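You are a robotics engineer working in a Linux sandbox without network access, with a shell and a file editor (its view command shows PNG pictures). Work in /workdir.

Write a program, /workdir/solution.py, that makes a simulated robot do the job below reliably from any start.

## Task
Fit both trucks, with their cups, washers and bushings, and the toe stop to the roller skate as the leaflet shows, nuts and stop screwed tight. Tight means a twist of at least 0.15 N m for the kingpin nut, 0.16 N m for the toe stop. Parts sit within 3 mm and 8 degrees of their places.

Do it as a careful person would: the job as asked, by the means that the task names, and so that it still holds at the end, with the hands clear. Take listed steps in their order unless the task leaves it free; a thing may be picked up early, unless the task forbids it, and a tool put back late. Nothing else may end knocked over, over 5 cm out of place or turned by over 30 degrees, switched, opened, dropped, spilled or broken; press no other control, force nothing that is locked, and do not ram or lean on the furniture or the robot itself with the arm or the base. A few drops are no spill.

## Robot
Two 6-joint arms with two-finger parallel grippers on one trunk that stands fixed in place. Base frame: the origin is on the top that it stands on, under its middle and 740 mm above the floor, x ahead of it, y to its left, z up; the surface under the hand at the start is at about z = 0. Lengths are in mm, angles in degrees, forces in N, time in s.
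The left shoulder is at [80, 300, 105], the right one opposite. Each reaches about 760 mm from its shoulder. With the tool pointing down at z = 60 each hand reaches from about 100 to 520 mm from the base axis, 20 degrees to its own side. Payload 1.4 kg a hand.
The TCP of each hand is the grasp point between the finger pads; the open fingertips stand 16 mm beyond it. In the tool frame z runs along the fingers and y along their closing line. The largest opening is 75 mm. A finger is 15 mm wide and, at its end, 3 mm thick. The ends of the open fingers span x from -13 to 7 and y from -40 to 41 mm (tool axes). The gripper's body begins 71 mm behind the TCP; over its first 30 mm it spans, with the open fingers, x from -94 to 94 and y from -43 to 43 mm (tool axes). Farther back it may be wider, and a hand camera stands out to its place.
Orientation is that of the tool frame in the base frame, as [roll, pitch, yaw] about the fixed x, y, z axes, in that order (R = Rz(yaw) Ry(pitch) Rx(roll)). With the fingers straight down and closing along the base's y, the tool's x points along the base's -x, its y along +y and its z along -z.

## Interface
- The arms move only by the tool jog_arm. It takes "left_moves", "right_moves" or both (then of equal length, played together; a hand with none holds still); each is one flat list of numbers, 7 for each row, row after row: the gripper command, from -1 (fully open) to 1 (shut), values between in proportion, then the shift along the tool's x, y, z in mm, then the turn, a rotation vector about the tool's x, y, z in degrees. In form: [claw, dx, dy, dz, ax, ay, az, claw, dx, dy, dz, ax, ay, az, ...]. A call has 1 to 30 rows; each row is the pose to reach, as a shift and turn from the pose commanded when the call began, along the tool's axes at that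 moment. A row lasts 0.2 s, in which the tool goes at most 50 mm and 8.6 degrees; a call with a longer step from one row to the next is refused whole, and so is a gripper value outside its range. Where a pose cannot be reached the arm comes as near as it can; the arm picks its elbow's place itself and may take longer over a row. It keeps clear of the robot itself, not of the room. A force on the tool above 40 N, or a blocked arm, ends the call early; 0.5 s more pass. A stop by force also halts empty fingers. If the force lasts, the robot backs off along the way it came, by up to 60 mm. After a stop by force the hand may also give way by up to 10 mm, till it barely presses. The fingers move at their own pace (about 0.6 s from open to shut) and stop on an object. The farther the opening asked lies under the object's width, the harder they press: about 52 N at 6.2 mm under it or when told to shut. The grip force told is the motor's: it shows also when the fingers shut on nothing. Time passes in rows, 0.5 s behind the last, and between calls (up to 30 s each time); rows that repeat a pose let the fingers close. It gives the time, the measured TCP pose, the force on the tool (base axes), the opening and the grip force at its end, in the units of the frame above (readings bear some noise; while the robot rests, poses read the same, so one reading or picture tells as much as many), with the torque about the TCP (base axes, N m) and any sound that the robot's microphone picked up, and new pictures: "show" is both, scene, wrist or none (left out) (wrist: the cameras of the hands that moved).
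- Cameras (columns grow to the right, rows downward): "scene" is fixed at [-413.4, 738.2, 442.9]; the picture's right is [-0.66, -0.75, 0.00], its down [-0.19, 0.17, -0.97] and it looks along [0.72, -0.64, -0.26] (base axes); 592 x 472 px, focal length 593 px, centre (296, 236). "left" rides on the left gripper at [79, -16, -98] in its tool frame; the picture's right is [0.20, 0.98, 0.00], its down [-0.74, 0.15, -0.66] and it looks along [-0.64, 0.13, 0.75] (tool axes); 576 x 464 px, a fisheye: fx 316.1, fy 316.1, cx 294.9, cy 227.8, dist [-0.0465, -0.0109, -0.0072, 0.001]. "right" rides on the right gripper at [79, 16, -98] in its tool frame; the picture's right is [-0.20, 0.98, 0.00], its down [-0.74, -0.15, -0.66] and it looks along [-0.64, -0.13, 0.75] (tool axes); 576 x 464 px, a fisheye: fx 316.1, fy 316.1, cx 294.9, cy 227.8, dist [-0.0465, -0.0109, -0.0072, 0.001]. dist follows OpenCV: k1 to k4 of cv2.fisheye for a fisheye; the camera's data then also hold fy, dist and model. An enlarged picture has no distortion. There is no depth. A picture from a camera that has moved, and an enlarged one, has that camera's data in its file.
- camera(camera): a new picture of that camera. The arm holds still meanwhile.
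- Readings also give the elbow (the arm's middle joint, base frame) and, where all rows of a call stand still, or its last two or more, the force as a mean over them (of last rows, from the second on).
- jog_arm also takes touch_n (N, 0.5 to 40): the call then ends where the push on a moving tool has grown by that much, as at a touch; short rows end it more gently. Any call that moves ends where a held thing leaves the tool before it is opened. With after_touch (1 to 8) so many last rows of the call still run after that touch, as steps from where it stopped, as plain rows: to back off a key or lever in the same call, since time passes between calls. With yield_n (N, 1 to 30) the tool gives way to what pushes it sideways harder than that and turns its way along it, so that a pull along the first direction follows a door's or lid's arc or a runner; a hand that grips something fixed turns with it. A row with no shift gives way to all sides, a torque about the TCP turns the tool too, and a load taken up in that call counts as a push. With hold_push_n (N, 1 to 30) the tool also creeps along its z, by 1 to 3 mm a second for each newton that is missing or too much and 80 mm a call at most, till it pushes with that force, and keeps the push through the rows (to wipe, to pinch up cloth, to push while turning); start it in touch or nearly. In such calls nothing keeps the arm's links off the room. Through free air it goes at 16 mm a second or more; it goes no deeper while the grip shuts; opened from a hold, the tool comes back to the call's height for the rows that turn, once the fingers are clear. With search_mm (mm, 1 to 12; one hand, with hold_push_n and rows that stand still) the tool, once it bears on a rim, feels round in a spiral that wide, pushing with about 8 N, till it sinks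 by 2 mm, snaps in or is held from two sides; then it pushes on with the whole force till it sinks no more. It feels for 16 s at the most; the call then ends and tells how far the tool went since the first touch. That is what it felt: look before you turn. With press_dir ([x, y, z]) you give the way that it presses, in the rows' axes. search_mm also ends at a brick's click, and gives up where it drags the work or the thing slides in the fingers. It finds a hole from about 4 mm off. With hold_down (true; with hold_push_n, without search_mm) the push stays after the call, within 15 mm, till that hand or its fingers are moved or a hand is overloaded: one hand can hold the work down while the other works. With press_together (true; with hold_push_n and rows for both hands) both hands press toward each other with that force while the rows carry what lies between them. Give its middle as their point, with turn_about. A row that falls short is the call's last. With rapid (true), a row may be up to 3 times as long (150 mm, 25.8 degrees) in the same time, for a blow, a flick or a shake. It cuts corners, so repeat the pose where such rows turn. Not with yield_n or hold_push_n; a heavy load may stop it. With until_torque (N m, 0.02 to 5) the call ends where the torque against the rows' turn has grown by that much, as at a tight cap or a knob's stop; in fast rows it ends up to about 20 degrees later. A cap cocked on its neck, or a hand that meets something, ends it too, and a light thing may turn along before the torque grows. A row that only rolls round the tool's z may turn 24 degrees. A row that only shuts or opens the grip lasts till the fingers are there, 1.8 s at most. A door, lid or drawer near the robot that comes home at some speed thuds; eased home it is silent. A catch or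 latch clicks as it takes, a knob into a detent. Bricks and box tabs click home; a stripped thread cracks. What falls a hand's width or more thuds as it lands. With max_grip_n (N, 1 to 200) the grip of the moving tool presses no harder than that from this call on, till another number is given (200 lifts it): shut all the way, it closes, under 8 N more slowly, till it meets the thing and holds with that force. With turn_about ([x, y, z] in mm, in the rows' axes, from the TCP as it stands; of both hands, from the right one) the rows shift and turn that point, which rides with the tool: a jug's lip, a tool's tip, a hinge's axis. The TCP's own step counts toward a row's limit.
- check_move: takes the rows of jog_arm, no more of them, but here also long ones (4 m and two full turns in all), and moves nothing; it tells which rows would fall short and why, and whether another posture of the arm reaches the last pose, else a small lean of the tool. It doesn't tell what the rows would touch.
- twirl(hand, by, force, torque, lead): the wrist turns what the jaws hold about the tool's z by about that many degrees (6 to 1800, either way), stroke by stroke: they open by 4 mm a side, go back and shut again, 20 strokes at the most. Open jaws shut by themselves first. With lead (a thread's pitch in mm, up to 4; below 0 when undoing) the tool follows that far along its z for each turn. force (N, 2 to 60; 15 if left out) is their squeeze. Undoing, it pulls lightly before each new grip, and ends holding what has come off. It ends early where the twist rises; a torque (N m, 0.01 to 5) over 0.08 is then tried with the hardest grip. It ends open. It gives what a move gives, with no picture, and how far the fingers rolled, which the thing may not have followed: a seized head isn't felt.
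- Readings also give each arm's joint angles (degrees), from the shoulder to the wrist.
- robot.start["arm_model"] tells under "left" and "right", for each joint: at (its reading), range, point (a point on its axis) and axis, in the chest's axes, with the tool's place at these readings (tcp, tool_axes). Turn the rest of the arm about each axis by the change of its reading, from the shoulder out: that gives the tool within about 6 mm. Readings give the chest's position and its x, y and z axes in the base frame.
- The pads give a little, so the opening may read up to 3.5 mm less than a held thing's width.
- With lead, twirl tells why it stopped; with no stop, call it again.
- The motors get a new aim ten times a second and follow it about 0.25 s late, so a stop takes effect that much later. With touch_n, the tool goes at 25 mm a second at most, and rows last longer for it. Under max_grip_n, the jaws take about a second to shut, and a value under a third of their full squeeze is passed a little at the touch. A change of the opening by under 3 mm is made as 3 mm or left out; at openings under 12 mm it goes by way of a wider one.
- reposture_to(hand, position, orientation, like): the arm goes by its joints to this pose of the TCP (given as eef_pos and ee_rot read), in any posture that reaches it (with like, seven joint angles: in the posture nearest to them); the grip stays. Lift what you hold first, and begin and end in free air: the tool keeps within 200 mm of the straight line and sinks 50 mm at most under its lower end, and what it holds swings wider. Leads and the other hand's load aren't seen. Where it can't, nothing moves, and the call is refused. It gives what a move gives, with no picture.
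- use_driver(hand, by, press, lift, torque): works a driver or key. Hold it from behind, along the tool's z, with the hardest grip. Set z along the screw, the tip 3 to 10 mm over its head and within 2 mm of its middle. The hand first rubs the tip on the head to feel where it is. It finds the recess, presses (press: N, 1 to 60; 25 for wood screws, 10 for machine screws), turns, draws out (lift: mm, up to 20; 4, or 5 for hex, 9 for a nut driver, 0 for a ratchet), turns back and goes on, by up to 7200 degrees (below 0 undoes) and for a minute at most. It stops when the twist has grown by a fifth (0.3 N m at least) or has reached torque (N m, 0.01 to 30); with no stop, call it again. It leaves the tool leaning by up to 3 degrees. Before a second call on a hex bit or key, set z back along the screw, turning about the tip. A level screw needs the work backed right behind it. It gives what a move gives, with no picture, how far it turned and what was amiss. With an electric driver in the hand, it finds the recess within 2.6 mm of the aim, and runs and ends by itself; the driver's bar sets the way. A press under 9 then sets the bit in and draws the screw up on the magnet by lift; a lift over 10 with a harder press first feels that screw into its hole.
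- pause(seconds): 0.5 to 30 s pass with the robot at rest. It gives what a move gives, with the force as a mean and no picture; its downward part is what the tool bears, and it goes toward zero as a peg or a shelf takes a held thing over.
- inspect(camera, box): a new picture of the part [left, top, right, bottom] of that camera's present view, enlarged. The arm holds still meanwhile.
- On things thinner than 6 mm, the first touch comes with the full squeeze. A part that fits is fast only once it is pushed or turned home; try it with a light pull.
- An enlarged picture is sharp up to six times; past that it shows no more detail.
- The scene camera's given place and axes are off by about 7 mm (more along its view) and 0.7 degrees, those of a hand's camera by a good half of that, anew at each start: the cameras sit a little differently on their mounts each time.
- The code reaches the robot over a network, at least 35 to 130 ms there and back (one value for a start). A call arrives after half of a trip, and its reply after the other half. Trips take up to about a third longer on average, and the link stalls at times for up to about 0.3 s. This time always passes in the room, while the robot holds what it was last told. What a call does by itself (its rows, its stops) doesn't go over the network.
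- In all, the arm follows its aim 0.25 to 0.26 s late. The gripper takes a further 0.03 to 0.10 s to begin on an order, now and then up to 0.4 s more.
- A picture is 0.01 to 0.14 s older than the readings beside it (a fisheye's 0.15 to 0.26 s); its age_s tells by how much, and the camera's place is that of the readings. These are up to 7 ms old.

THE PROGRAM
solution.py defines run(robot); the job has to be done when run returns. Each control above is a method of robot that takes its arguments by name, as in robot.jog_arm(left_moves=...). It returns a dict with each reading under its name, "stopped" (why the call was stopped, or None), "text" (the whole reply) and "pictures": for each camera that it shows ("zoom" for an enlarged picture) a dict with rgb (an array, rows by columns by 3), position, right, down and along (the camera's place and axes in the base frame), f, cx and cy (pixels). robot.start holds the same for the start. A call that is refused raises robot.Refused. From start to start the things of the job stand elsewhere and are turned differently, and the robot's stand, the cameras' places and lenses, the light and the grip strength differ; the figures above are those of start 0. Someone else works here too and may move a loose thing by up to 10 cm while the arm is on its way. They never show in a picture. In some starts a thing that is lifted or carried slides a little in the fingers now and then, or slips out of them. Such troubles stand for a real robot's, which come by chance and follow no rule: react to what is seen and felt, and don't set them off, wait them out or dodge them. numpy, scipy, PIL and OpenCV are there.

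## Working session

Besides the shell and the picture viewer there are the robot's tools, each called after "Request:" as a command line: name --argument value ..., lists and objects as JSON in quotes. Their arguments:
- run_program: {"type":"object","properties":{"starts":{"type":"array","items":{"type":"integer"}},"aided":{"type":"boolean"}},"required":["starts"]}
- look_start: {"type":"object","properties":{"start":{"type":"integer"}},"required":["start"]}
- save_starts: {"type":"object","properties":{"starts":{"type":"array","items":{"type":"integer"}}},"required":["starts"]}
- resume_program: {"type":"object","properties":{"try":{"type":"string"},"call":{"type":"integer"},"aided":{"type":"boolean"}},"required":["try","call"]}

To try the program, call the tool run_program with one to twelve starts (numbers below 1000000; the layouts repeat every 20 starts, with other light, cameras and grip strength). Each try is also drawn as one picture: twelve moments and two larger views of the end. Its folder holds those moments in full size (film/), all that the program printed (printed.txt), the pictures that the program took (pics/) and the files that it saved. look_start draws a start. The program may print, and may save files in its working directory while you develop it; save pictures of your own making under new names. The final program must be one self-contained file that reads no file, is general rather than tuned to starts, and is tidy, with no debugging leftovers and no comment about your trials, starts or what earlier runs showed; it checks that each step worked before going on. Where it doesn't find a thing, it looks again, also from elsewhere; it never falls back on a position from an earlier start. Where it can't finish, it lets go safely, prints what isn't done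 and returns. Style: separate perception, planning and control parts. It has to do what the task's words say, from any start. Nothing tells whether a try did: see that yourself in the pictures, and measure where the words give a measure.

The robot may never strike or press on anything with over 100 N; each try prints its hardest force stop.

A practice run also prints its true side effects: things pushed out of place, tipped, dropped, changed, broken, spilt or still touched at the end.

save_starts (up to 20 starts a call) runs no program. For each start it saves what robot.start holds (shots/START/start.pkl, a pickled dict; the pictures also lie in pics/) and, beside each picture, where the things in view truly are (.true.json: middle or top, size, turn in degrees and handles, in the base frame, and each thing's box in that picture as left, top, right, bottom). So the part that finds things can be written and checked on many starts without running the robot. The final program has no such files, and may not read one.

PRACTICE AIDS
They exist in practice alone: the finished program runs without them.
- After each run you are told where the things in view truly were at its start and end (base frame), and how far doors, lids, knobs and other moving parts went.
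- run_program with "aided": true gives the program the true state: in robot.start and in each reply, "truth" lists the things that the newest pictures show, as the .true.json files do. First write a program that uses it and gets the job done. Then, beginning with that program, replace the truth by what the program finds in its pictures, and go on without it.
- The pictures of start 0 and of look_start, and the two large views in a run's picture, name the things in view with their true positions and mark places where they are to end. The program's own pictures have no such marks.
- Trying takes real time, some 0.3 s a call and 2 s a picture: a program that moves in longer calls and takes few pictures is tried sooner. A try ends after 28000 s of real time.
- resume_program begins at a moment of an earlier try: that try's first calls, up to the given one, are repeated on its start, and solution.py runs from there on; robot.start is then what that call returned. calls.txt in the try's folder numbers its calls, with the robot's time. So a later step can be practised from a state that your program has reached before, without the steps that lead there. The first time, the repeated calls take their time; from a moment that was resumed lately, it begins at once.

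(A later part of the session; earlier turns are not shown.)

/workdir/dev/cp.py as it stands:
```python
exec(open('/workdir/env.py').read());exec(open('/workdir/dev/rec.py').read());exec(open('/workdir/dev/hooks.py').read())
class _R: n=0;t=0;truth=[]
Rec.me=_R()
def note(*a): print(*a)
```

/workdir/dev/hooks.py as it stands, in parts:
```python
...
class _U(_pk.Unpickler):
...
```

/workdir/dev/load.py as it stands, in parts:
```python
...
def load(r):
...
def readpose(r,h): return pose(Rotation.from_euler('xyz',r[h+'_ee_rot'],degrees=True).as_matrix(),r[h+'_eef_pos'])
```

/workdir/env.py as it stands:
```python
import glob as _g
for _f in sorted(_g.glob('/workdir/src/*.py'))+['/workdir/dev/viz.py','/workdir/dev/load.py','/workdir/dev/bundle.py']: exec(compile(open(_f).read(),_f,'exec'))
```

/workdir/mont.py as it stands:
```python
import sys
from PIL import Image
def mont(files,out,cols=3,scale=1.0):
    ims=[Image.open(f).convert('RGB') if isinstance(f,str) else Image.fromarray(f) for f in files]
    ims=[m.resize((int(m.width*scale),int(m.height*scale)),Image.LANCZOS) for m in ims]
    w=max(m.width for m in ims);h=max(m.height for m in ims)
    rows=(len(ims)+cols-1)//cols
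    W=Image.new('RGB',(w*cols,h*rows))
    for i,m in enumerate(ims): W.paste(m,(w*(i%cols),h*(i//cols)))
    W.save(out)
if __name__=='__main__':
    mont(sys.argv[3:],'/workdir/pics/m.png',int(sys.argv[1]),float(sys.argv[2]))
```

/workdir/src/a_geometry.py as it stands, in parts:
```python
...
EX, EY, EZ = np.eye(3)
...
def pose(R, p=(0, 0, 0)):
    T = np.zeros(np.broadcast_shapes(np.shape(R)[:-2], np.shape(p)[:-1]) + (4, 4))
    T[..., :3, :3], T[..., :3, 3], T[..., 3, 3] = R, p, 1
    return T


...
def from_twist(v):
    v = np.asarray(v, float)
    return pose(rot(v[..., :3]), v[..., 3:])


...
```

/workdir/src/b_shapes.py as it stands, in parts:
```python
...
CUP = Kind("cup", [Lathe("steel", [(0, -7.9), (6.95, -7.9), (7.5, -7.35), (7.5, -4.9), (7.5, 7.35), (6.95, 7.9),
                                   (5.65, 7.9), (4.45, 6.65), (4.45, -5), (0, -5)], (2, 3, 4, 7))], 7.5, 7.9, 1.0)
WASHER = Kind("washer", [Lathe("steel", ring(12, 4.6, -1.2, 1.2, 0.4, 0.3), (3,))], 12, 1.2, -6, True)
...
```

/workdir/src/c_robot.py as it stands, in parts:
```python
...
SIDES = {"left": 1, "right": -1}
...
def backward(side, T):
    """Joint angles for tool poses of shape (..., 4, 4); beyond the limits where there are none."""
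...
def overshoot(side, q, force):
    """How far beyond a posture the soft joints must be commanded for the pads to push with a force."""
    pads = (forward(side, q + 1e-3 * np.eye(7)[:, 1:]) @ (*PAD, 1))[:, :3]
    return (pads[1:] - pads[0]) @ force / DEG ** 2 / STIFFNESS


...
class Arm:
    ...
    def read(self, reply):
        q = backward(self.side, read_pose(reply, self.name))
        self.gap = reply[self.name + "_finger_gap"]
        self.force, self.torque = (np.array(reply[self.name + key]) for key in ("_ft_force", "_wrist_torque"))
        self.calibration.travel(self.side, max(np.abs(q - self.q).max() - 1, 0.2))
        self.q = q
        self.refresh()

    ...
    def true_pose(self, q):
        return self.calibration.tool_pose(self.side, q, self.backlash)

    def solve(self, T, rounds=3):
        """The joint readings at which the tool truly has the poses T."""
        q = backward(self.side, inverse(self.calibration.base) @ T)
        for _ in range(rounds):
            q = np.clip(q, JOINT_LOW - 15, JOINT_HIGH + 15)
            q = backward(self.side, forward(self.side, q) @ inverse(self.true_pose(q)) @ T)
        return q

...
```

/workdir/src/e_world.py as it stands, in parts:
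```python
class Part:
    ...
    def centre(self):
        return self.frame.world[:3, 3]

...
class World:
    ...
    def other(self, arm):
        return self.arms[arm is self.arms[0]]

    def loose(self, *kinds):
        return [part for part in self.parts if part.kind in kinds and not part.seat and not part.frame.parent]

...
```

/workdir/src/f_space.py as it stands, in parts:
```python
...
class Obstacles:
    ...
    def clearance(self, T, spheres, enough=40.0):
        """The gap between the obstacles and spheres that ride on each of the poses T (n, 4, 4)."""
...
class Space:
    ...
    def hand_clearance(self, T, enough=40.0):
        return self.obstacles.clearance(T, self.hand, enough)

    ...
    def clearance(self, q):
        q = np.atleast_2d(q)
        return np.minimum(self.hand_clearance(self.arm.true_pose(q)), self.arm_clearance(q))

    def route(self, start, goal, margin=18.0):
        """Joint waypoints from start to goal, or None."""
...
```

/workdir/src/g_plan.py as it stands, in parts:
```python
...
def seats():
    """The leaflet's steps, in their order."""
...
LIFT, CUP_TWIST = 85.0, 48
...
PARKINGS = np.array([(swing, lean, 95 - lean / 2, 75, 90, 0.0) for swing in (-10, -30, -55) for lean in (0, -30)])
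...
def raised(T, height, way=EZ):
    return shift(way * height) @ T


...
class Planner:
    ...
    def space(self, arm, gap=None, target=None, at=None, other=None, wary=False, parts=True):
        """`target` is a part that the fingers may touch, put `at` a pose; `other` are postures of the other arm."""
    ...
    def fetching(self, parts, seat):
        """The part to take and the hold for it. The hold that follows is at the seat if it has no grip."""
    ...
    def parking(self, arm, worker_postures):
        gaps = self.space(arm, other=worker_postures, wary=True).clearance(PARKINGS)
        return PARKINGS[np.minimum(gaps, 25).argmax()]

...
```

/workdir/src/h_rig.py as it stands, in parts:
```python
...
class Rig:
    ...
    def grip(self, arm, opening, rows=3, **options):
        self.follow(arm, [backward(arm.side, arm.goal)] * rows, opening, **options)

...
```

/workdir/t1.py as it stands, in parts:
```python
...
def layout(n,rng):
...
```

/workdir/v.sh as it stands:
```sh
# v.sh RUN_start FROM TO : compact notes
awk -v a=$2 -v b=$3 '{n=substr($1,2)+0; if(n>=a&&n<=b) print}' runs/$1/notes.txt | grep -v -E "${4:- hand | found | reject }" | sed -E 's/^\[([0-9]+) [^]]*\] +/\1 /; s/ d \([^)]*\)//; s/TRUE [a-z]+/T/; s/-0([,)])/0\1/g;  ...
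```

```bash
cd /workdir; cat t1.out; for s in 22 25; do echo == $s; sh v.sh 015_start$s 0 190 | awk '{ if ($2=="twist") printf "%s%s ", substr($3,length($3)-5), $7; else if ($2=="seen") printf "%s %s %s %s | ", $3,substr($5,4),$6,$7; else if ($2!="part" && $2!="held") print "\n" $0 }' | grep -v '^$' | cut -c1-520; done
```

```text
0 l2 r2 r0 l0 r0 r0 l5C r18E>r6C r1 l3>l0 l1 r1 r2/l108 r4/r108 l2/r108 43s
1 l2 r3 r0 r0 l0 r0 l15E>l4C r254E>r21E>r9E l0 r1 l1 r2 r2/l108 l3/r108 r3/r102 35s
2 l2 r5 l0 l0 l0 r0 l6E r6E r4 r4 l1 FAIL l2/l108 r2/r108 r1/r108 33s
3 l2 r2 r0 r0 r0 r0 l10C>l4C r16E>r6C r0 l2 r1 r1 l2/l108 l4/r108 r1/r114 25s
4 l2 r2 l0 r0 l0 l0 l11C>l8E r5C l1 l1 l1 l1 l2/l108 r2/r108 r1/r108 13s
5 l2 r2 l0 r0 l0 r0 l9E r8E l1 r1 l1 r1 l2/l108 r2/r108 r1/r108 10s
6 l2 r2 l0 r0 l0 r0 l9E r6E r0 r2 r1 r1 r2/l108 r2/r108 r1/r114 15s
7 l2 r5 l0 l0 l1 r1 l9E r4C l4 r6 l2 l2 l4/l102 l13>l3/r114 l1/r114 29s
8 l2 r2 r0 l0 r0 r0 l16E>l5C r6C r0 r9 l1 r1 r2/l108 l3/r108 l2/r108 24s
9 l2 r2 l0 l0 l0 l0 l6E r15E>r4C r1 r5 l1 r1 l2/l108 l3/r108 r1/r108 17s
10 l2 r2 l0 r0 r0 r0 l7C r7E r0 r1 r1 r1 r2/l108 r2/r108 r1/r114 12s
11 l2 l3>r2 r0 l0 r0 r0 l16E>l5C r6C r0 l0 l1 r1 r2/l108 l2/r108 r14>r4/r108 34s
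12 l2 r2 l0 r0 l0 r0 l8E r6E l0 l2 r1 l1 r2/l108 r2/r108 r2/r114 13s
13 l8 r6 l0 r0 l0 r0 l6C r6E r0 l2 r1 l1 r2/l108 r2/r108 r1/r114 16s
14 l2 r2 l0 r0 r0 r0 l5C r8E r7 l11>l1 r1 r1 r2/l108 r13>r2/r108 r1/r114 34s
15 l2 r2 l0 r0 l0 l1 l5C r9E r1 r15>l3 r1 r2 l2/l108 r2/r108 l18>l9/r102 53s
16 l2 r2 r0 l0 r0 r0 l5C r4C r0 l1 l1 r1 l2/l108 r2/r108 r2/r108 14s
17 l2 l9 r0 l0 r0 r0 l5C r6C r0 r2 l1 r1 l3/l108 r4/r108 r14>r5/r108 38s
18 l2 r5 r0 r0 l0 r0 l15E>l4C r12C>r8E r1 l7 l1 r2 r2/l108 l2/r108 r2/r102 26s
19 l2 r2 l0 r0 l0 r0 l15E>l4C r15E>r5C l2 l2 r1 l2 r2/l108 r2/r108 r2/r102 32s
== 22
26 BOARD (368.2,23.0) (84.9,-17.6,-99.3) (72.2,14.8,-91.7)
26 STEP rear cup
26 PICK cup(-94.7,77.3,19.1) t1 left cost 1.8 lean 40 w15 o29 
45 WIDE r True .66 (-6.5,1.1,-8.2)
(.61,.61) (-1.7,74.2,229.2) t1 T(0,0,0) | (.65,.68) (-0.7,76.4,220.5) t0 T(0,0,0) | (.62,.63) (.7,74.1,223.1) t0 T(0,0,0) | (.63,.66) (-0.8,76.2,218.5) t0 T(0,0,-1) | (.63,.62) (.5,74.7,221.2) t0 T(1,0,0) | (.61,.50) (-0.2,74.9,216.2) t1 T(0,0,0) | 215.0)(-2,2,4) 214.7)(-2,1,2) 214.2)(0,0,2) 214.0)(-2,1,2) 213.8)(-1,0,2) 213.8)(-1,-2,1) 213.2)(0,0,1) 214.3)(1,-1,0) 
69 letgo cup(.1,74.4,214.3) t1 F (1,-1,0) 13.2
(.58) (-0.2,75.3,214.8) t4 T(0,0,-1) | 
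72 TROUBLE the rear cup doesn't sit right run fit place check_seat
72 PICK cup(-0.2,75.3,214.8) t4 left cost 2.6 lean 46 w15 o29 
(.57,.61) (1.8,74.6,227.3) t1 T(0,0,0) | (.63,.15) (4.5,72.1,219.6) t1 T(-3,2,0) | (.58,.54) (-3.4,78.4,222.2) t1 T(0,0,0) | (.55,.53) (-0.6,74.9,220.9) t0 T(0,0,0) | (.55,.52) (.1,73.6,216.5) t1 T(0,0,-1) | 215.2)(-2,2,3) 215.4)(0,0,4) 215.0)(-2,0,3) 215.3)(-2,0,5) 214.8)(-1,0,2) 214.6)(-2,0,3) 214.1)(0,0,4) 214.1)(-2,0,2) 213.8)(-2,1,2) 213.2)(-3,-1,2) 214.2)(-1,-1,0) 
112 letgo cup(-0.7,73.8,214.2) t1 F (-1,-1,0) 13.0
(.61) (.2,75.2,214.6) t2 T(0,0,-1) | 
115 TROUBLE the rear cup doesn't sit right run fit place check_seat
115 PICK cup(.2,75.2,214.6) t2 left cost 2.3 lean 40 w15 o29 
(.69,.68) (1.0,76.1,227.6) t3 T(0,0,-1) | (.62,.69) (-0.1,75.0,221.1) t0 T(0,0,0) | (.48,.56) (.2,74.5,215.9) t1 T(0,-1,0) | 215.0)(-1,1,2) 215.0)(1,-1,2) 214.7)(0,0,2) 214.4)(0,0,2) 214.2)(0,0,0) 214.0)(-1,0,4) 213.6)(-2,0,2) 213.5)(-2,0,2) 213.3)(-1,0,2) 213.2)(0,-1,1) 213.4)(-1,0,5) 213.0)(-1,0,3) 212.8)(-1,0,2) 211.2)(0,-2,1) 210.8)(0,0,-1) 
152 letgo cup(-0.0,75.8,210.8) t2 F (0,0,-1) 13.4
(.72) (.4,75.4,211.1) t0 T(0,0,0) | 
155 STEP front cup
155 PICK cup(-82.9,-111.2,20.1) t1 right cost 1.9 lean 40 w15 o29 
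(.56,.66) (2.2,-67.5,229.5) t1 T(0,1,0) | (.58,.74) (.3,-64.3,219.8) t1 T(0,0,0) | (.60,.67) (-1.1,-65.2,220.1) t2 T(0,0,0) | (.57,.69) (.9,-63.6,223.0) t2 T(0,0,0) | (.61,.70) (1.0,-66.0,220.2) t2 T(0,0,0) | (.59,.73) (-0.4,-64.8,219.4) t2 T(0,0,0) | 
== 25
21 BOARD (369.7,16.0) (78.8,-15.4,-97.5) (77.0,20.3,-96.8)
21 STEP rear cup
21 PICK cup(-101.8,59.6,19.1) t1 left cost 1.8 lean 40 w15 o29 
(.64,.64) (-2.8,73.8,229.8) t1 T(0,0,0) | (.67,.68) (-0.1,74.5,220.9) t0 T(0,-1,0) | (.62,.61) (.3,74.8,216.3) t1 T(0,0,0) | 215.3)(-1,1,4) 215.0)(0,0,3) 214.5)(-2,0,2) 214.3)(-1,-1,2) 210.3)(0,0,2) 211.1)(-1,0,0) 
52 letgo cup(1.5,76.0,211.1) t1 F (-1,0,0) 14.0
(.73) (-0.2,75.0,211.3) t0 T(0,0,0) | 
55 STEP front cup
55 PICK cup(-113.4,176.8,18.6) t1 right cost 1.8 lean 40 w15 o29 
(.58,.73) (-1.5,-64.4,229.6) t1 T(1,0,-1) | (.57,.76) (-0.4,-65.4,221.7) t0 T(0,0,0) | (.55,.52) (.1,-64.4,216.1) t1 T(0,0,0) | 215.1)(-1,-1,3) 214.7)(-1,-2,1) 214.5)(-2,-2,3) 213.9)(-1,-1,3) 213.5)(0,-2,4) 212.9)(0,-1,2) 214.2)(0,0,1) 
89 letgo cup(.2,-64.4,214.2) t1 F (0,0,1) 13.6
(.67) (1.0,-64.3,214.1) t1 T(-1,-1,0) | 
92 TROUBLE the front cup doesn't sit right run fit place check_seat
92 PICK cup(1.0,-64.3,214.1) t1 right cost 2.8 lean 46 w15 o29 
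(.60,.61) (-0.4,-65.2,227.3) t4 T(0,0,0) | (.65,.60) (-0.2,-64.7,221.8) t1 T(0,0,0) | (.60,.51) (-0.7,-65.2,216.2) t0 T(0,0,0) | 214.7)(-1,-2,2) 214.0)(0,0,2) 213.4)(-2,-2,3) 213.0)(-1,-1,2) 214.2)(0,0,1) 
122 letgo cup(.4,-64.5,214.2) t1 F (0,0,1) 13.2
(.71) (.1,-64.7,214.3) t1 T(0,0,0) | 
125 TROUBLE the front cup doesn't sit right run fit place check_seat
125 PICK cup(.1,-64.7,214.3) t1 right cost 2.6 lean 46 w15 o29 
(.64,.45) (.7,-63.3,229.3) t2 T(0,0,0) | (.62,.57) (.9,-65.8,219.0) t1 T(0,0,0) | (.63,.60) (-1.2,-64.3,221.6) t1 T(0,0,-1) | (.61,.58) (-0.1,-64.9,219.9) t1 T(0,0,0) | (.66,.36) (-0.1,-65.3,216.1) t2 T(0,0,0) | 215.0)(0,-1,3) 214.0)(0,-1,2) 213.7)(0,-2,3) 213.2)(0,-1,2) 213.0)(-1,-2,2) 213.7)(0,0,-1) 
161 letgo cup(.1,-64.6,213.7) t2 F (0,0,-1) 13.2
(.71) (-0.2,-64.6,214.0) t2 T(0,0,0) | 
164 TROUBLE the front cup doesn't sit right run fit place check_seat
164 PICK cup(-0.2,-64.6,214.0) t2 right cost 2.9 lean 46 w15 o29 
(.65,.41) (-0.3,-64.5,227.2) t2 T(0,0,0) | (.63,.49) (1.0,-65.4,221.1) t1 T(0,0,0) | (.63,.54) (.1,-65.4,220.8) t1 T(0,0,0) | (.61,.41) (-0.6,-64.2,216.2) t1 T(0,0,0) | 
```

```bash
cd /workdir && cat > dev/goals.py <<'E'
def goals(L):
    goal={h:readpose(L[0]['r'],h) for h in SIDES}
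    for e in L[1:]:
        r=e['r'];kw=e['kw']
        if e['name']=='reposture_to' and isinstance(r,dict): goal[kw['hand']]=readpose(r,kw['hand'])
        if e['name']!='jog_arm' or not isinstance(r,dict): continue
        h=[k for k in kw if 'moves' in k][0].split('_')[0];sd=SIDES[h]
        rows=np.reshape(kw[h+'_moves'],(-1,7));P=goal[h]@from_twist(np.c_[rows[:,4:],rows[:,1:4]]);goal[h]=P[-1]
        if r['stopped']: goal[h]=readpose(r,h)
        yield e['n'],h,backward(sd,P),backward(sd,readpose(r,h)),r
E
cat > a2.py <<'E'
exec(open('dev/cp.py').read());exec(open('dev/load.py').read());exec(open('dev/goals.py').read())
for n,h,Q,q,r in goals(load('/workdir/runs/015_start22')):
    if 42<=n<=68 or 170<=n<=190: print(n,h[0],'q',q.round(1),'lag',Q[-1]-q,'run',(Q[0]-Q[-1]).round(1),*(['os',overshoot(SIDES[h],q,-4*EZ)] if len(Q)==1 else []))
E
python3 a2.py
```

```text
42 l q [34.4 -3.5 85.5 55.9 88.6 -0.2] lag [-0.05 -0.56  0.28 -0.09 -0.   -0.14] run [-1.   0.7 -2.6  1.9 -1.5 -1.5]
43 r q [ 73.  -16.4 124.1  17.9 115.3 -95. ] lag [ 0.21  0.41 -0.18 -0.22  0.35 -0.02] run [-81.3  15.3 -28.8  56.4 -25.4  93.4]
46 l q [33.9 -5.8 90.5 51.7 88.1 -1.2] lag [ 0.22 -0.16 -0.22  0.05  0.45  0.24] run [-1.   0.6 -2.5  1.9 -1.5 -1.5]
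49 l q [34.6 -5.  89.2 52.3 89.4 -0.7] lag [-0.09 -0.45  0.52 -0.3  -0.23 -0.  ] run [-1.   0.6 -2.5  1.9 -1.5 -1.5]
52 l q [34.  -5.5 90.6 51.7 88.3 -1.1] lag [ 0.1  -0.32 -0.   -0.22  0.    0.17] run [-1.   0.6 -2.5  1.9 -1.5 -1.5]
55 l q [34.2 -5.3 90.  51.8 88.5 -1. ] lag [ 0.09 -0.34  0.09 -0.16 -0.01  0.22] run [-1.   0.6 -2.5  1.9 -1.5 -1.5]
58 l q [34.2 -6.1 91.9 50.4 88.6 -0.9] lag [-0.03 -0.16  0.58 -0.45 -0.28  0.14] run [-0.   0.4 -1.9  1.5 -0.  -0. ]
61 r q [-9.9 -0.4 95.4 74.6 90.2 -0.3] lag [-0.1   0.4  -0.42  0.42 -0.25  0.29] run [ 81.8 -17.   28.6 -56.3  25.3 -92.1]
62 l q [34.3 -5.9 91.8 50.6 88.6 -0.9] lag [-0.23  1.2   0.76  1.84 -0.16 -0.07] run [0. 0. 0. 0. 0. 0.] os [ 0.    1.01  1.09  1.61  0.06 -0.01]
63 l q [33.4 -6.  92.1 50.3 86.5 -3.4] lag [-0.19  1.32  0.45  2.2  -0.61 -0.49] run [0. 0. 0. 0. 0. 0.] os [-0.    1.01  1.09  1.62  0.13 -0.  ]
64 l q [32.7 -5.5 91.6 50.7 84.1 -6.3] lag [-0.4   1.04  0.72  1.99 -0.4  -0.58] run [0. 0. 0. 0. 0. 0.] os [ 0.    1.01  1.09  1.6   0.23 -0.  ]
65 l q [31.7 -5.2 91.2 51.3 81.6 -9.3] lag [-0.16  0.89  0.89  1.76 -0.33 -0.52] run [0. 0. 0. 0. 0. 0.] os [0.   1.01 1.08 1.57 0.32 0.  ]
66 l q [ 30.8  -5.1  91.2  51.5  79.2 -12.4] lag [-0.18  1.15  0.5   2.11 -0.27 -0.48] run [0. 0. 0. 0. 0. 0.] os [0.   1.01 1.08 1.56 0.41 0.01]
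67 l q [ 29.9  -4.8  90.8  52.1  76.5 -15.5] lag [-0.05  1.28  0.32  2.21  0.02 -0.39] run [0. 0. 0. 0. 0. 0.] os [0.   1.01 1.07 1.54 0.51 0.01]
68 l q [ 29.2  -4.3  90.4  52.7  74.2 -18.4] lag [-0.14  1.35  0.08  2.41  0.09 -0.53] run [0. 0. 0. 0. 0. 0.] os [0.   1.01 1.07 1.51 0.6  0.01]
170 r q [38.8  5.1 76.7 58.4 89.3 -6. ] lag [ 0.09  0.45 -0.82  0.64 -0.17 -0.24] run [ 15.8 -20.   42.5 -16.4  30.2  42.1]
171 r q [38.6  5.6 76.4 58.8 88.8 -6.3] lag [ 0.29 -0.38  0.52 -0.46  0.32  0.06] run [-1.   0.7 -2.8  2.  -1.5 -1.5]
172 l q [ 70.9 -14.9 114.8  26.7 115.4 -79.6] lag [ 0.15 -0.15  0.28 -0.14  0.04 -0.43] run [-78.7  14.1 -19.7  48.3 -24.8  78.7]
175 r q [39.5  4.7 80.1 55.7 89.4 -6.9] lag [ 0.36 -0.64  0.71 -0.6   0.66  0.32] run [-1.   0.6 -2.6  2.  -1.5 -1.5]
178 r q [40.   3.5 81.8 54.4 90.5 -6.8] lag [ 0.2  -0.16 -0.02 -0.18  0.43  0.37] run [-1.   0.6 -2.6  2.  -1.5 -1.5]
181 r q [39.6  2.2 83.7 51.8 89.8 -6.1] lag [-0.   -0.56  0.82 -0.52  0.03 -0.04] run [-1.   0.6 -2.5  1.9 -1.5 -1.5]
184 r q [39.9  2.6 83.3 52.7 90.6 -7.1] lag [ 0.13 -0.46  0.61 -0.34  0.11  0.33] run [-1.   0.6 -2.6  2.  -1.5 -1.5]
187 r q [39.6  1.7 84.9 51.2 89.6 -6.4] lag [ 0.08 -0.63  0.69 -0.57  0.11  0.32] run [-1.   0.6 -2.5  1.9 -1.5 -1.5]
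190 r q [39.3  2.5 84.3 52.2 89.5 -6.2] lag [ 0.28  0.37 -0.2   0.39  0.16  0.12] run [-0.   0.4 -2.   1.6 -0.  -0. ]
```

```bash
cd /workdir && sh v.sh 015_start27 20 34 xxx | head -14; grep -E "reject|found" runs/015_start24/notes.txt | grep "TRUE cup" | cut -c1-110 | head -8; grep -c reject runs/015_start24/notes.txt; cat src/e_x_spot.py
```

```text
20 found .48 tru(72.7,-281.7,20.8) t26 () T(0,0,-1) t26
21 found .60 toe(-37.9,-256.3,31.4) t1 () T(0,-1,0) t0
22 found .58 was(-92.3,-300.6,13.8) t3 () T(-3,1,9) t0
23 found .67 cup(-126.3,-183.9,19.4) t1 () T(-1,-2,1) t0
23 BOARD (314.9,114.0) (83.3,-18.0,-96.1) (82.4,18.4,-102.7)
25 hand r True (.0,-0.1,.1,-5.6,5.1,-5.3)
26 found .71 bus(-148.5,-75.7,11.7) t90 (.01) T(0,-1,-2) t90
28 hand l True (-0.4,.1,-0.1,3.2,-2.1,.9)
29 found .65 tru(51.8,291.9,21.7) t25 () T(0,1,-1) t26
31 hand r True (.1,.2,-0.1,1.0,.1,-0.5)
32 found .70 bus(161.0,-237.8,5.0) t1 (.02) T(-1,0,1) t180
32 STEP rear cup
32 PICK cup(-126.3,-183.9,19.4) t1 left cost 2.2 lean 40 w15 o29 
33 TROUBLE the left arm has no way to go fetch pick approach travel
[19 5s 57]  found 0.80 cup(-63.5,153.7,19.4) t1 () TRUE cup(-1,0,1) t0
[21 5s 66]  found 0.42 was(-47.4,74.1,13.2) t3 () TRUE cup(-17,80,7) t0
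[48 55s 160]  reject 0.00 bus(-123.4,94.0,6.0) t0 () TRUE cup(59,60,14) t0
609


class Spotter:
    """Finds what may be loose parts, other than the known ones, in a wide picture."""

    def __init__(self, world, picture):
        self.picture, solids, uv = picture, solids_of(world.scene()), picture.grid(2)
        solids += solids_of([(SURROUNDINGS, world.bench), *[link for arm in world.arms for link in arm.links()]])
        self.depth, which = render(picture, picture.camera, solids, uv)
        paints = np.array([solid.paint for solid, _, _ in solids] + ["any"])[which]
        inside = picture.shows(picture.rays(uv), 1)
        ground = cv2.erode(np.uint8(np.isin(which, (0, 1, 2)) & inside & (self.depth < 600)), np.ones((3, 3))) > 0
        owners = np.array([frame for _, frame, _ in solids] + [None])[which]
        ground &= cv2.dilate(np.uint8(np.isin(paints, ("yellow", "pink", "steel"))), np.ones((7, 7))) == 0
        colours = picture.colours(picture.rgb[::2, ::2])
        yellow, pink = (likeness(paint, *colours) > 0.5 for paint in ("yellow", "pink"))
        steep = norm(np.stack(np.gradient(np.log(picture.rgb.mean(-1) + 15)), -1))
        steep = cv2.dilate(steep, np.ones((2, 2)))[::2, ::2] > 0.055
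        table, raised_ground = (cv2.erode(np.uint8(np.isin(which, k)), np.ones((5, 5))) > 0 for k in ((0,), (1,)))
        raised_ground |= cv2.erode(np.uint8(which == 2), np.ones((7, 7))) > 0
        plain = (raised_ground & steep) | (table & (likeness("wood", *colours) < 0.5))
        plain &= cv2.dilate(np.uint8(yellow | pink), np.ones((7, 7))) == 0
        self.masks = {"yellow": yellow & ground, "pink": pink & ground, "steel": plain & ground}
        self.gone = []
        for part in world.loose(BUSHING, NUT, STOP, TRUCK):
            painted = (owners == part.frame) & (paints != "steel") & inside & (self.depth < 450)
            if painted.sum() > 60 and (yellow | pink)[painted].mean() < (0.6 if part.kind is TRUCK else 0.2):
                self.gone.append(part)
        self.wheel_signs = np.float32(np.where(pink, np.where(ground, 1, 0.5), -1) * inside
                                      * ~np.isin(paints, ("finger", "teal", "sole", "pink")))

    def spots(self, paint):
        """The places and areas (square mm) of patches of a paint, largest first."""
        mask = cv2.morphologyEx(np.uint8(self.masks[paint]), cv2.MORPH_CLOSE, np.ones((3, 3)))
        count, labels, _, middles = cv2.connectedComponentsWithStats(mask)
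        areas = np.bincount(labels.ravel(), np.minimum(2 * self.depth / self.picture.focal[0], 5).ravel() ** 2)
        return [(self.picture.on_level(2 * middles[i], 33 if paint == "pink" else 16), areas[i])
                for i in np.argsort(-areas) if i > 0 and areas[i] > 50]

    def axle(self, place):
        """The best pose for a truck's axle with a wheel near a place, and the share of the wheels that is pink."""
        rims = np.concatenate([np.c_[heading(np.arange(0, 360, 30))[:, :2] * 25, np.full(12, along)]
                               for along in (-67, -43, 43, 67)])[:, [0, 2, 1]]
        rng, count = np.random.default_rng(0), 1500
        yaw = rng.uniform(0, 360, count)
        guesses = np.c_[np.zeros(count), yaw, place + heading(yaw + 90) * rng.uniform(0, 60, (count, 1))]
        for scatter in (2.5, 1.5, 1, 0.6, 0.3):
            guesses = guesses + scatter * rng.standard_normal((count, 5)) * (1, 3, 3, 3, 1.5)
            guesses[:, 0], guesses[:, 4] = guesses[:, 0].clip(-7, 7), guesses[:, 4].clip(27, 42)
            T = pose(rot(guesses[:, 1:2] * EZ) @ rot(guesses[:, :1] * EX), guesses[:, 2:])
            uv = np.float32(self.picture.project(place_beads(T, rims)) / 2)
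            shares = cv2.remap(self.wheel_signs, uv[..., 0], uv[..., 1], cv2.INTER_LINEAR).mean(1)
            guesses = np.repeat(guesses[np.argsort(-shares)[:count // 30]], 30, 0)
        return T[shares.argmax()], shares.max()


def resting_poses(kind, picture, place):
    """The ways in which a round part may lie where the picture shows this place."""
    axes = [EZ, *heading(np.arange(0, 180, 15)), *unit(heading(np.arange(0, 360, 30)) + EZ)]
    if kind is WASHER:
        axes = axes[:1]
    elif not kind.two_sided:
        axes += [-axis for axis in axes[:13]]
    poses = [pose(rot_onto(EZ, axis), picture.on_level(picture.project(place), level + kind.drop(axis)))
             for axis in axes for level in (0, MAT_TOP, STAND_TOP)]
    return [T for T in poses if supported(kind, T, 12)] or poses


def nearest_twin(kind, T, wanted):
    """Of the poses in which a part looks as it does at T, the nearest to a wanted one."""
    if kind is TRUCK:
        return T
    axis = T[:3, 2] * (np.sign(T[:3, 2] @ wanted[:3, 2] + 1e-9) if kind.two_sided else 1)
    return pose(rot_onto(wanted[:3, 2], axis) @ wanted[:3, :3], T[:3, 3])


def supported(kind, T, leeway):
    """Whether a round part has a floor under it, give or take `leeway` sideways."""
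    levels = floor_level(T[:3, 3] + leeway * heading(np.arange(0, 360, 45)))
    return np.abs(levels - T[2, 3] + kind.drop(T[:3, 2])).min() < 5.5


def best_match(scene, picture, guesses, sweep_mm, doubt):
    """Of some guessed parts, the one that a close-up bears out best, fitted, and the share of its edges seen."""
    scale, scene = picture.scale(guesses[0].centre), visible_scene(scene, picture)

    def with_part(part):
        return scene + [(part.kind.shape, part.frame)]

    merits = [Outline(picture, with_part(part), [part.frame], 8).sweep(sweep_mm * scale)[1] for part in guesses]
    upright = [i for i, part in enumerate(guesses) if part.axis[2] == 1]
    results = []
    for part in (guesses[i] for i in {*np.argsort(merits)[-6:], *upright}):
        part.doubt(*doubt)
        fit = Fit([picture], with_part(part), [part.frame], None, sweep_mm * scale, (int(2.5 * scale + 4), 8, 4), 12, 6)
        merit = (fit.outlines[0].hits - 0.25) @ fit.outlines[0].weight
        likely = part.kind is TRUCK or supported(part.kind, part.frame.T, 3)
        results.append((merit * (1 if likely else 0.6), part, fit.support(part.frame)))
    return max(results, key=lambda result: result[0])[1:]


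def visible_scene(scene, picture):
    """The scene without the solids that the picture doesn't show."""
    solids = solids_of(scene)
    return [([solids[i][0]], solids[i][1]) for i in np.unique(render(picture, picture.camera, solids, picture.grid(12))[1])
            if i >= 0]


def identify_round(scene, picture, place, kinds):
    guesses = [Part(kind, T) for kind in kinds for T in resting_poses(kind, picture, place)]
    return best_match(scene, picture, guesses, 15, (6, 6, 8, 1.5))


def identify_truck(scene, picture, axle):
    """Fits the wheels first, then tries the hanger on either side at all angles about the axle."""
    wheels, scale = Frame(axle @ shift(-AXLE[:3, 3]), (4, 0.01, 5, 6, 6, 6)), picture.scale(axle[:3, 3])
    Fit([picture], scene + [(TRUCK.shape[1:2] + TRUCK.shape[-2:], wheels)], [wheels], None, 0,
        (int(9 * scale), int(4 * scale), 5), 24, 6)
    level = wheels.T @ turn(EY * np.arctan2(wheels.T[2, 0], wheels.T[2, 2]) / DEG, AXLE[:3, 3])
    guesses = [Part(TRUCK, level @ turn(EZ * yaw, AXLE[:3, 3]) @ turn(-EY * roll, AXLE[:3, 3]))
               for yaw in (0, 180) for roll in range(-10, 140, 9)]
    return best_match(scene, picture, guesses, 1.5, (4, 2, 3, 3))


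def facets(scene, picture, part):
    """How far (mm) a ring's rims swell and shrink twelve times round, as those of a nut do."""
    outline = Outline(picture, scene, [part.frame], 2)
    local, scale = apply(inverse(part.frame.world), outline.points), picture.scale(part.centre)
    offsets, merits = outline.search(int(0.8 * scale) + 1, 1)
    gain = (outline.gain @ part.frame.world[:3, :2] * unit(local[:, :2])).sum(1)
    angle, waves = np.arctan2(local[:, 1], local[:, 0]), []
    for outer, upper in itertools.product((False, True), repeat=2):
        rows = ((norm(local[:, :2]) > 8) == outer) & (local[:, 2] * (2 * upper - 1) > 4.5) & (merits[:, 0] > 0.2)
        if rows.sum() > 30:
            smooth = np.concatenate([f(np.outer(angle[rows], range(5))) for f in (np.cos, np.sin)], 1) * gain[rows, None]
            rest = offsets[rows, 0] - smooth @ np.linalg.lstsq(smooth, offsets[rows, 0], rcond=1e-3)[0]
            waves.append((np.clip(rest / gain[rows], -0.25, 0.25) * np.exp(12j * angle[rows]), gain[rows] ** 2 * (0.4 + 0.6 * outer)))
    if not waves:
        return 0.0
    wave, weight = (np.concatenate(each) for each in zip(*waves))
    return 2 * abs(wave @ weight) / weight.sum()
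```

```bash
cd /workdir && sh v.sh 015_start24 0 32 xxx | cut -c1-80; grep -E "found|reject" runs/015_start24/notes.txt | grep -E "\((5|6)[0-9]\.[0-9],-3[123]" | cut -c1-100 | head; ls runs/015_start24/cp_*; cat > a4.py <<'E'
exec(open('dev/cp.py').read())
f=_U(open('runs/015_start27/cp_0032.pkl','rb')).load()[1];w=f.world;pl=f.planner
print([(p.kind.name,p.centre.round()) for p in w.parts if p.kind in (CUP,WASHER)])
seat=seats()[0];part,h=pl.fetching(w.loose(CUP),seat);arm=h.arm;T=h.pose@h.grip.pose
Q=arm.solve(np.array([raised(T,LIFT),T]));print(part.centre,arm.name,Q,arm.q)
o=w.other(arm);print(pl.space(o,other=np.vstack([Q,arm.q]),wary=True).clearance(PARKINGS));pk=pl.parking(o,np.vstack([Q,arm.q]))
sp=pl.space(arm,75,other=pk,wary=True);print(pk,sp.clearance(np.linspace(arm.q,Q[0],12)),sp.hand_clearance(arm.true_pose(np.linspace(arm.q,Q[0],12))),sp.route(arm.q,Q[0]))
E
python3 a4.py
```

```text
5 hand l True (-1.8,1.9,2.9,-7.0,-6.2,4.7)
6 hand r True (-0.2,-1.0,-4.8,-2.6,3.3,-1.6)
7 found .69 was(-95.1,300.5,23.3) t0 () T(0,-1,0) t0
8 found .63 was(-94.6,245.4,22.4) t0 () T(0,0,1) t0
9 reject .32 toe(96.5,327.2,19.1) t87 () T(7,-41,7) t26
10 reject .12 toe(106.8,229.1,31.6) t2 () T(-3,57,-6) t26
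11 found .52 toe(-61.0,-154.8,31.0) t0 () T(1,0,0) t0
12 found .75 bus(-155.3,313.5,7.0) t1 (.01) T(1,-1,-1) t180
13 found .78 bus(-41.9,196.1,18.9) t2 (.02) T(1,0,-1) t0
14 found .55 nut(-105.3,191.2,20.3) t1 (.10) T(2,0,-2) t0
15 found .59 nut(-127.5,-10.1,18.7) t1 (.08) T(2,-1,-1) t0
16 found .68 bus(-117.8,-69.0,17.9) t0 (.00) T(1,0,0) t0
17 reject .32 was(-117.7,167.7,1.2) t5 () T(15,23,17) t0
18 reject .00 was(118.3,291.2,1.2) t0 () T(-14,-5,25) t26
19 found .80 cup(-63.5,153.7,19.4) t1 () T(-1,0,1) t0
20 reject .33 cup(-50.0,-131.3,23.3) t50 () T(-10,-24,8) t0
21 found .42 was(-47.4,74.1,13.2) t3 () T(-17,80,7) t0
22 reject .41 was(-48.5,-35.2,13.2) t3 () T(-68,-34,5) t0
23 found .70 was(-95.2,-245.0,23.2) t0 () T(0,0,0) t0
24 found .66 was(-95.5,-300.6,23.6) t0 () T(1,1,-1) t0
25 found .48 tru(43.2,-233.0,34.4) t0 () T(2,1,-2) t0
26 reject .00 bus(-71.5,-280.7,23.6) t45 () T(-24,-19,-1) t0
27 reject .05 bus(-76.5,-43.5,24.0) t49 () T(-41,-25,-6) t0
28 reject .00 bus(-143.0,-374.2,11.7) t46 () T(48,74,11) t0
29 reject .05 bus(-93.1,-243.9,18.2) t1 () T(-2,-1,5) t0
30 reject .04 bus(-124.6,-325.5,22.5) t85 () T(30,25,0) t0
31 reject .05 bus(-55.4,-100.1,23.8) t43 () T(-5,-55,7) t0
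31 BOARD (369.9,71.4) (82.4,-14.7,-98.6) (81.5,16.6,-102.2)
runs/015_start24/cp_0089.pkl
runs/015_start24/cp_0141.pkl
[('washer', array([-95., 300.,  23.])), ('washer', array([-95., 245.,  23.])), ('cup', array([-66., 151.,  19.])), ('washer', array([ -95., -244.,   23.])), ('washer', array([ -92., -301.,   14.])), ('cup', array([-126., -184.,   19.]))]
[-126.32 -183.88   19.41] left [[ 84.15  25.67  76.41  76.82 132.5   88.72]
 [ 84.16  28.2   92.24  58.53 132.5   88.73]] [-36.71 -28.21 135.9   65.49  57.27  94.54]
[ 40.    37.82 -54.5   -1.01 -95.27 -58.24]
[-10.   0.  95.  75.  90.   0.] [ 36.02  24.1   13.43   0.97 -21.82 -19.72 -25.7  -38.78 -34.64 -13.84  14.54  35.38] [ 36.02  24.1   13.43   0.97 -21.82 -19.72 -25.7  -38.78 -34.64 -13.84  14.54  35.38] None
```

```bash
cd /workdir && cat > a5.py <<'E'
import sys;sys.argv=['x','1']
exec(open('t1.py').read().split("if __name__")[0])
w=layout(2,np.random.default_rng(3))
print([(p.kind.name[:3],*p.centre.round().astype(int).tolist()) for p in w.parts])
E
python3 a5.py
```

```text
[('cup', -1, 75, 212), ('was', 0, 39, 208), ('bus', -1, 38, 216), ('tru', 45, 222, 32), ('bus', -40, 321, 18), ('was', -95, 300, 23), ('cup', -83, -113, 20), ('was', -95, -245, 23), ('bus', 58, -367, 6), ('tru', 45, -232, 32), ('bus', -149, -281, 10), ('was', -95, -300, 23), ('nut', -128, 26, 18), ('nut', -110, 140, 18), ('toe', -107, -52, 31)]
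```

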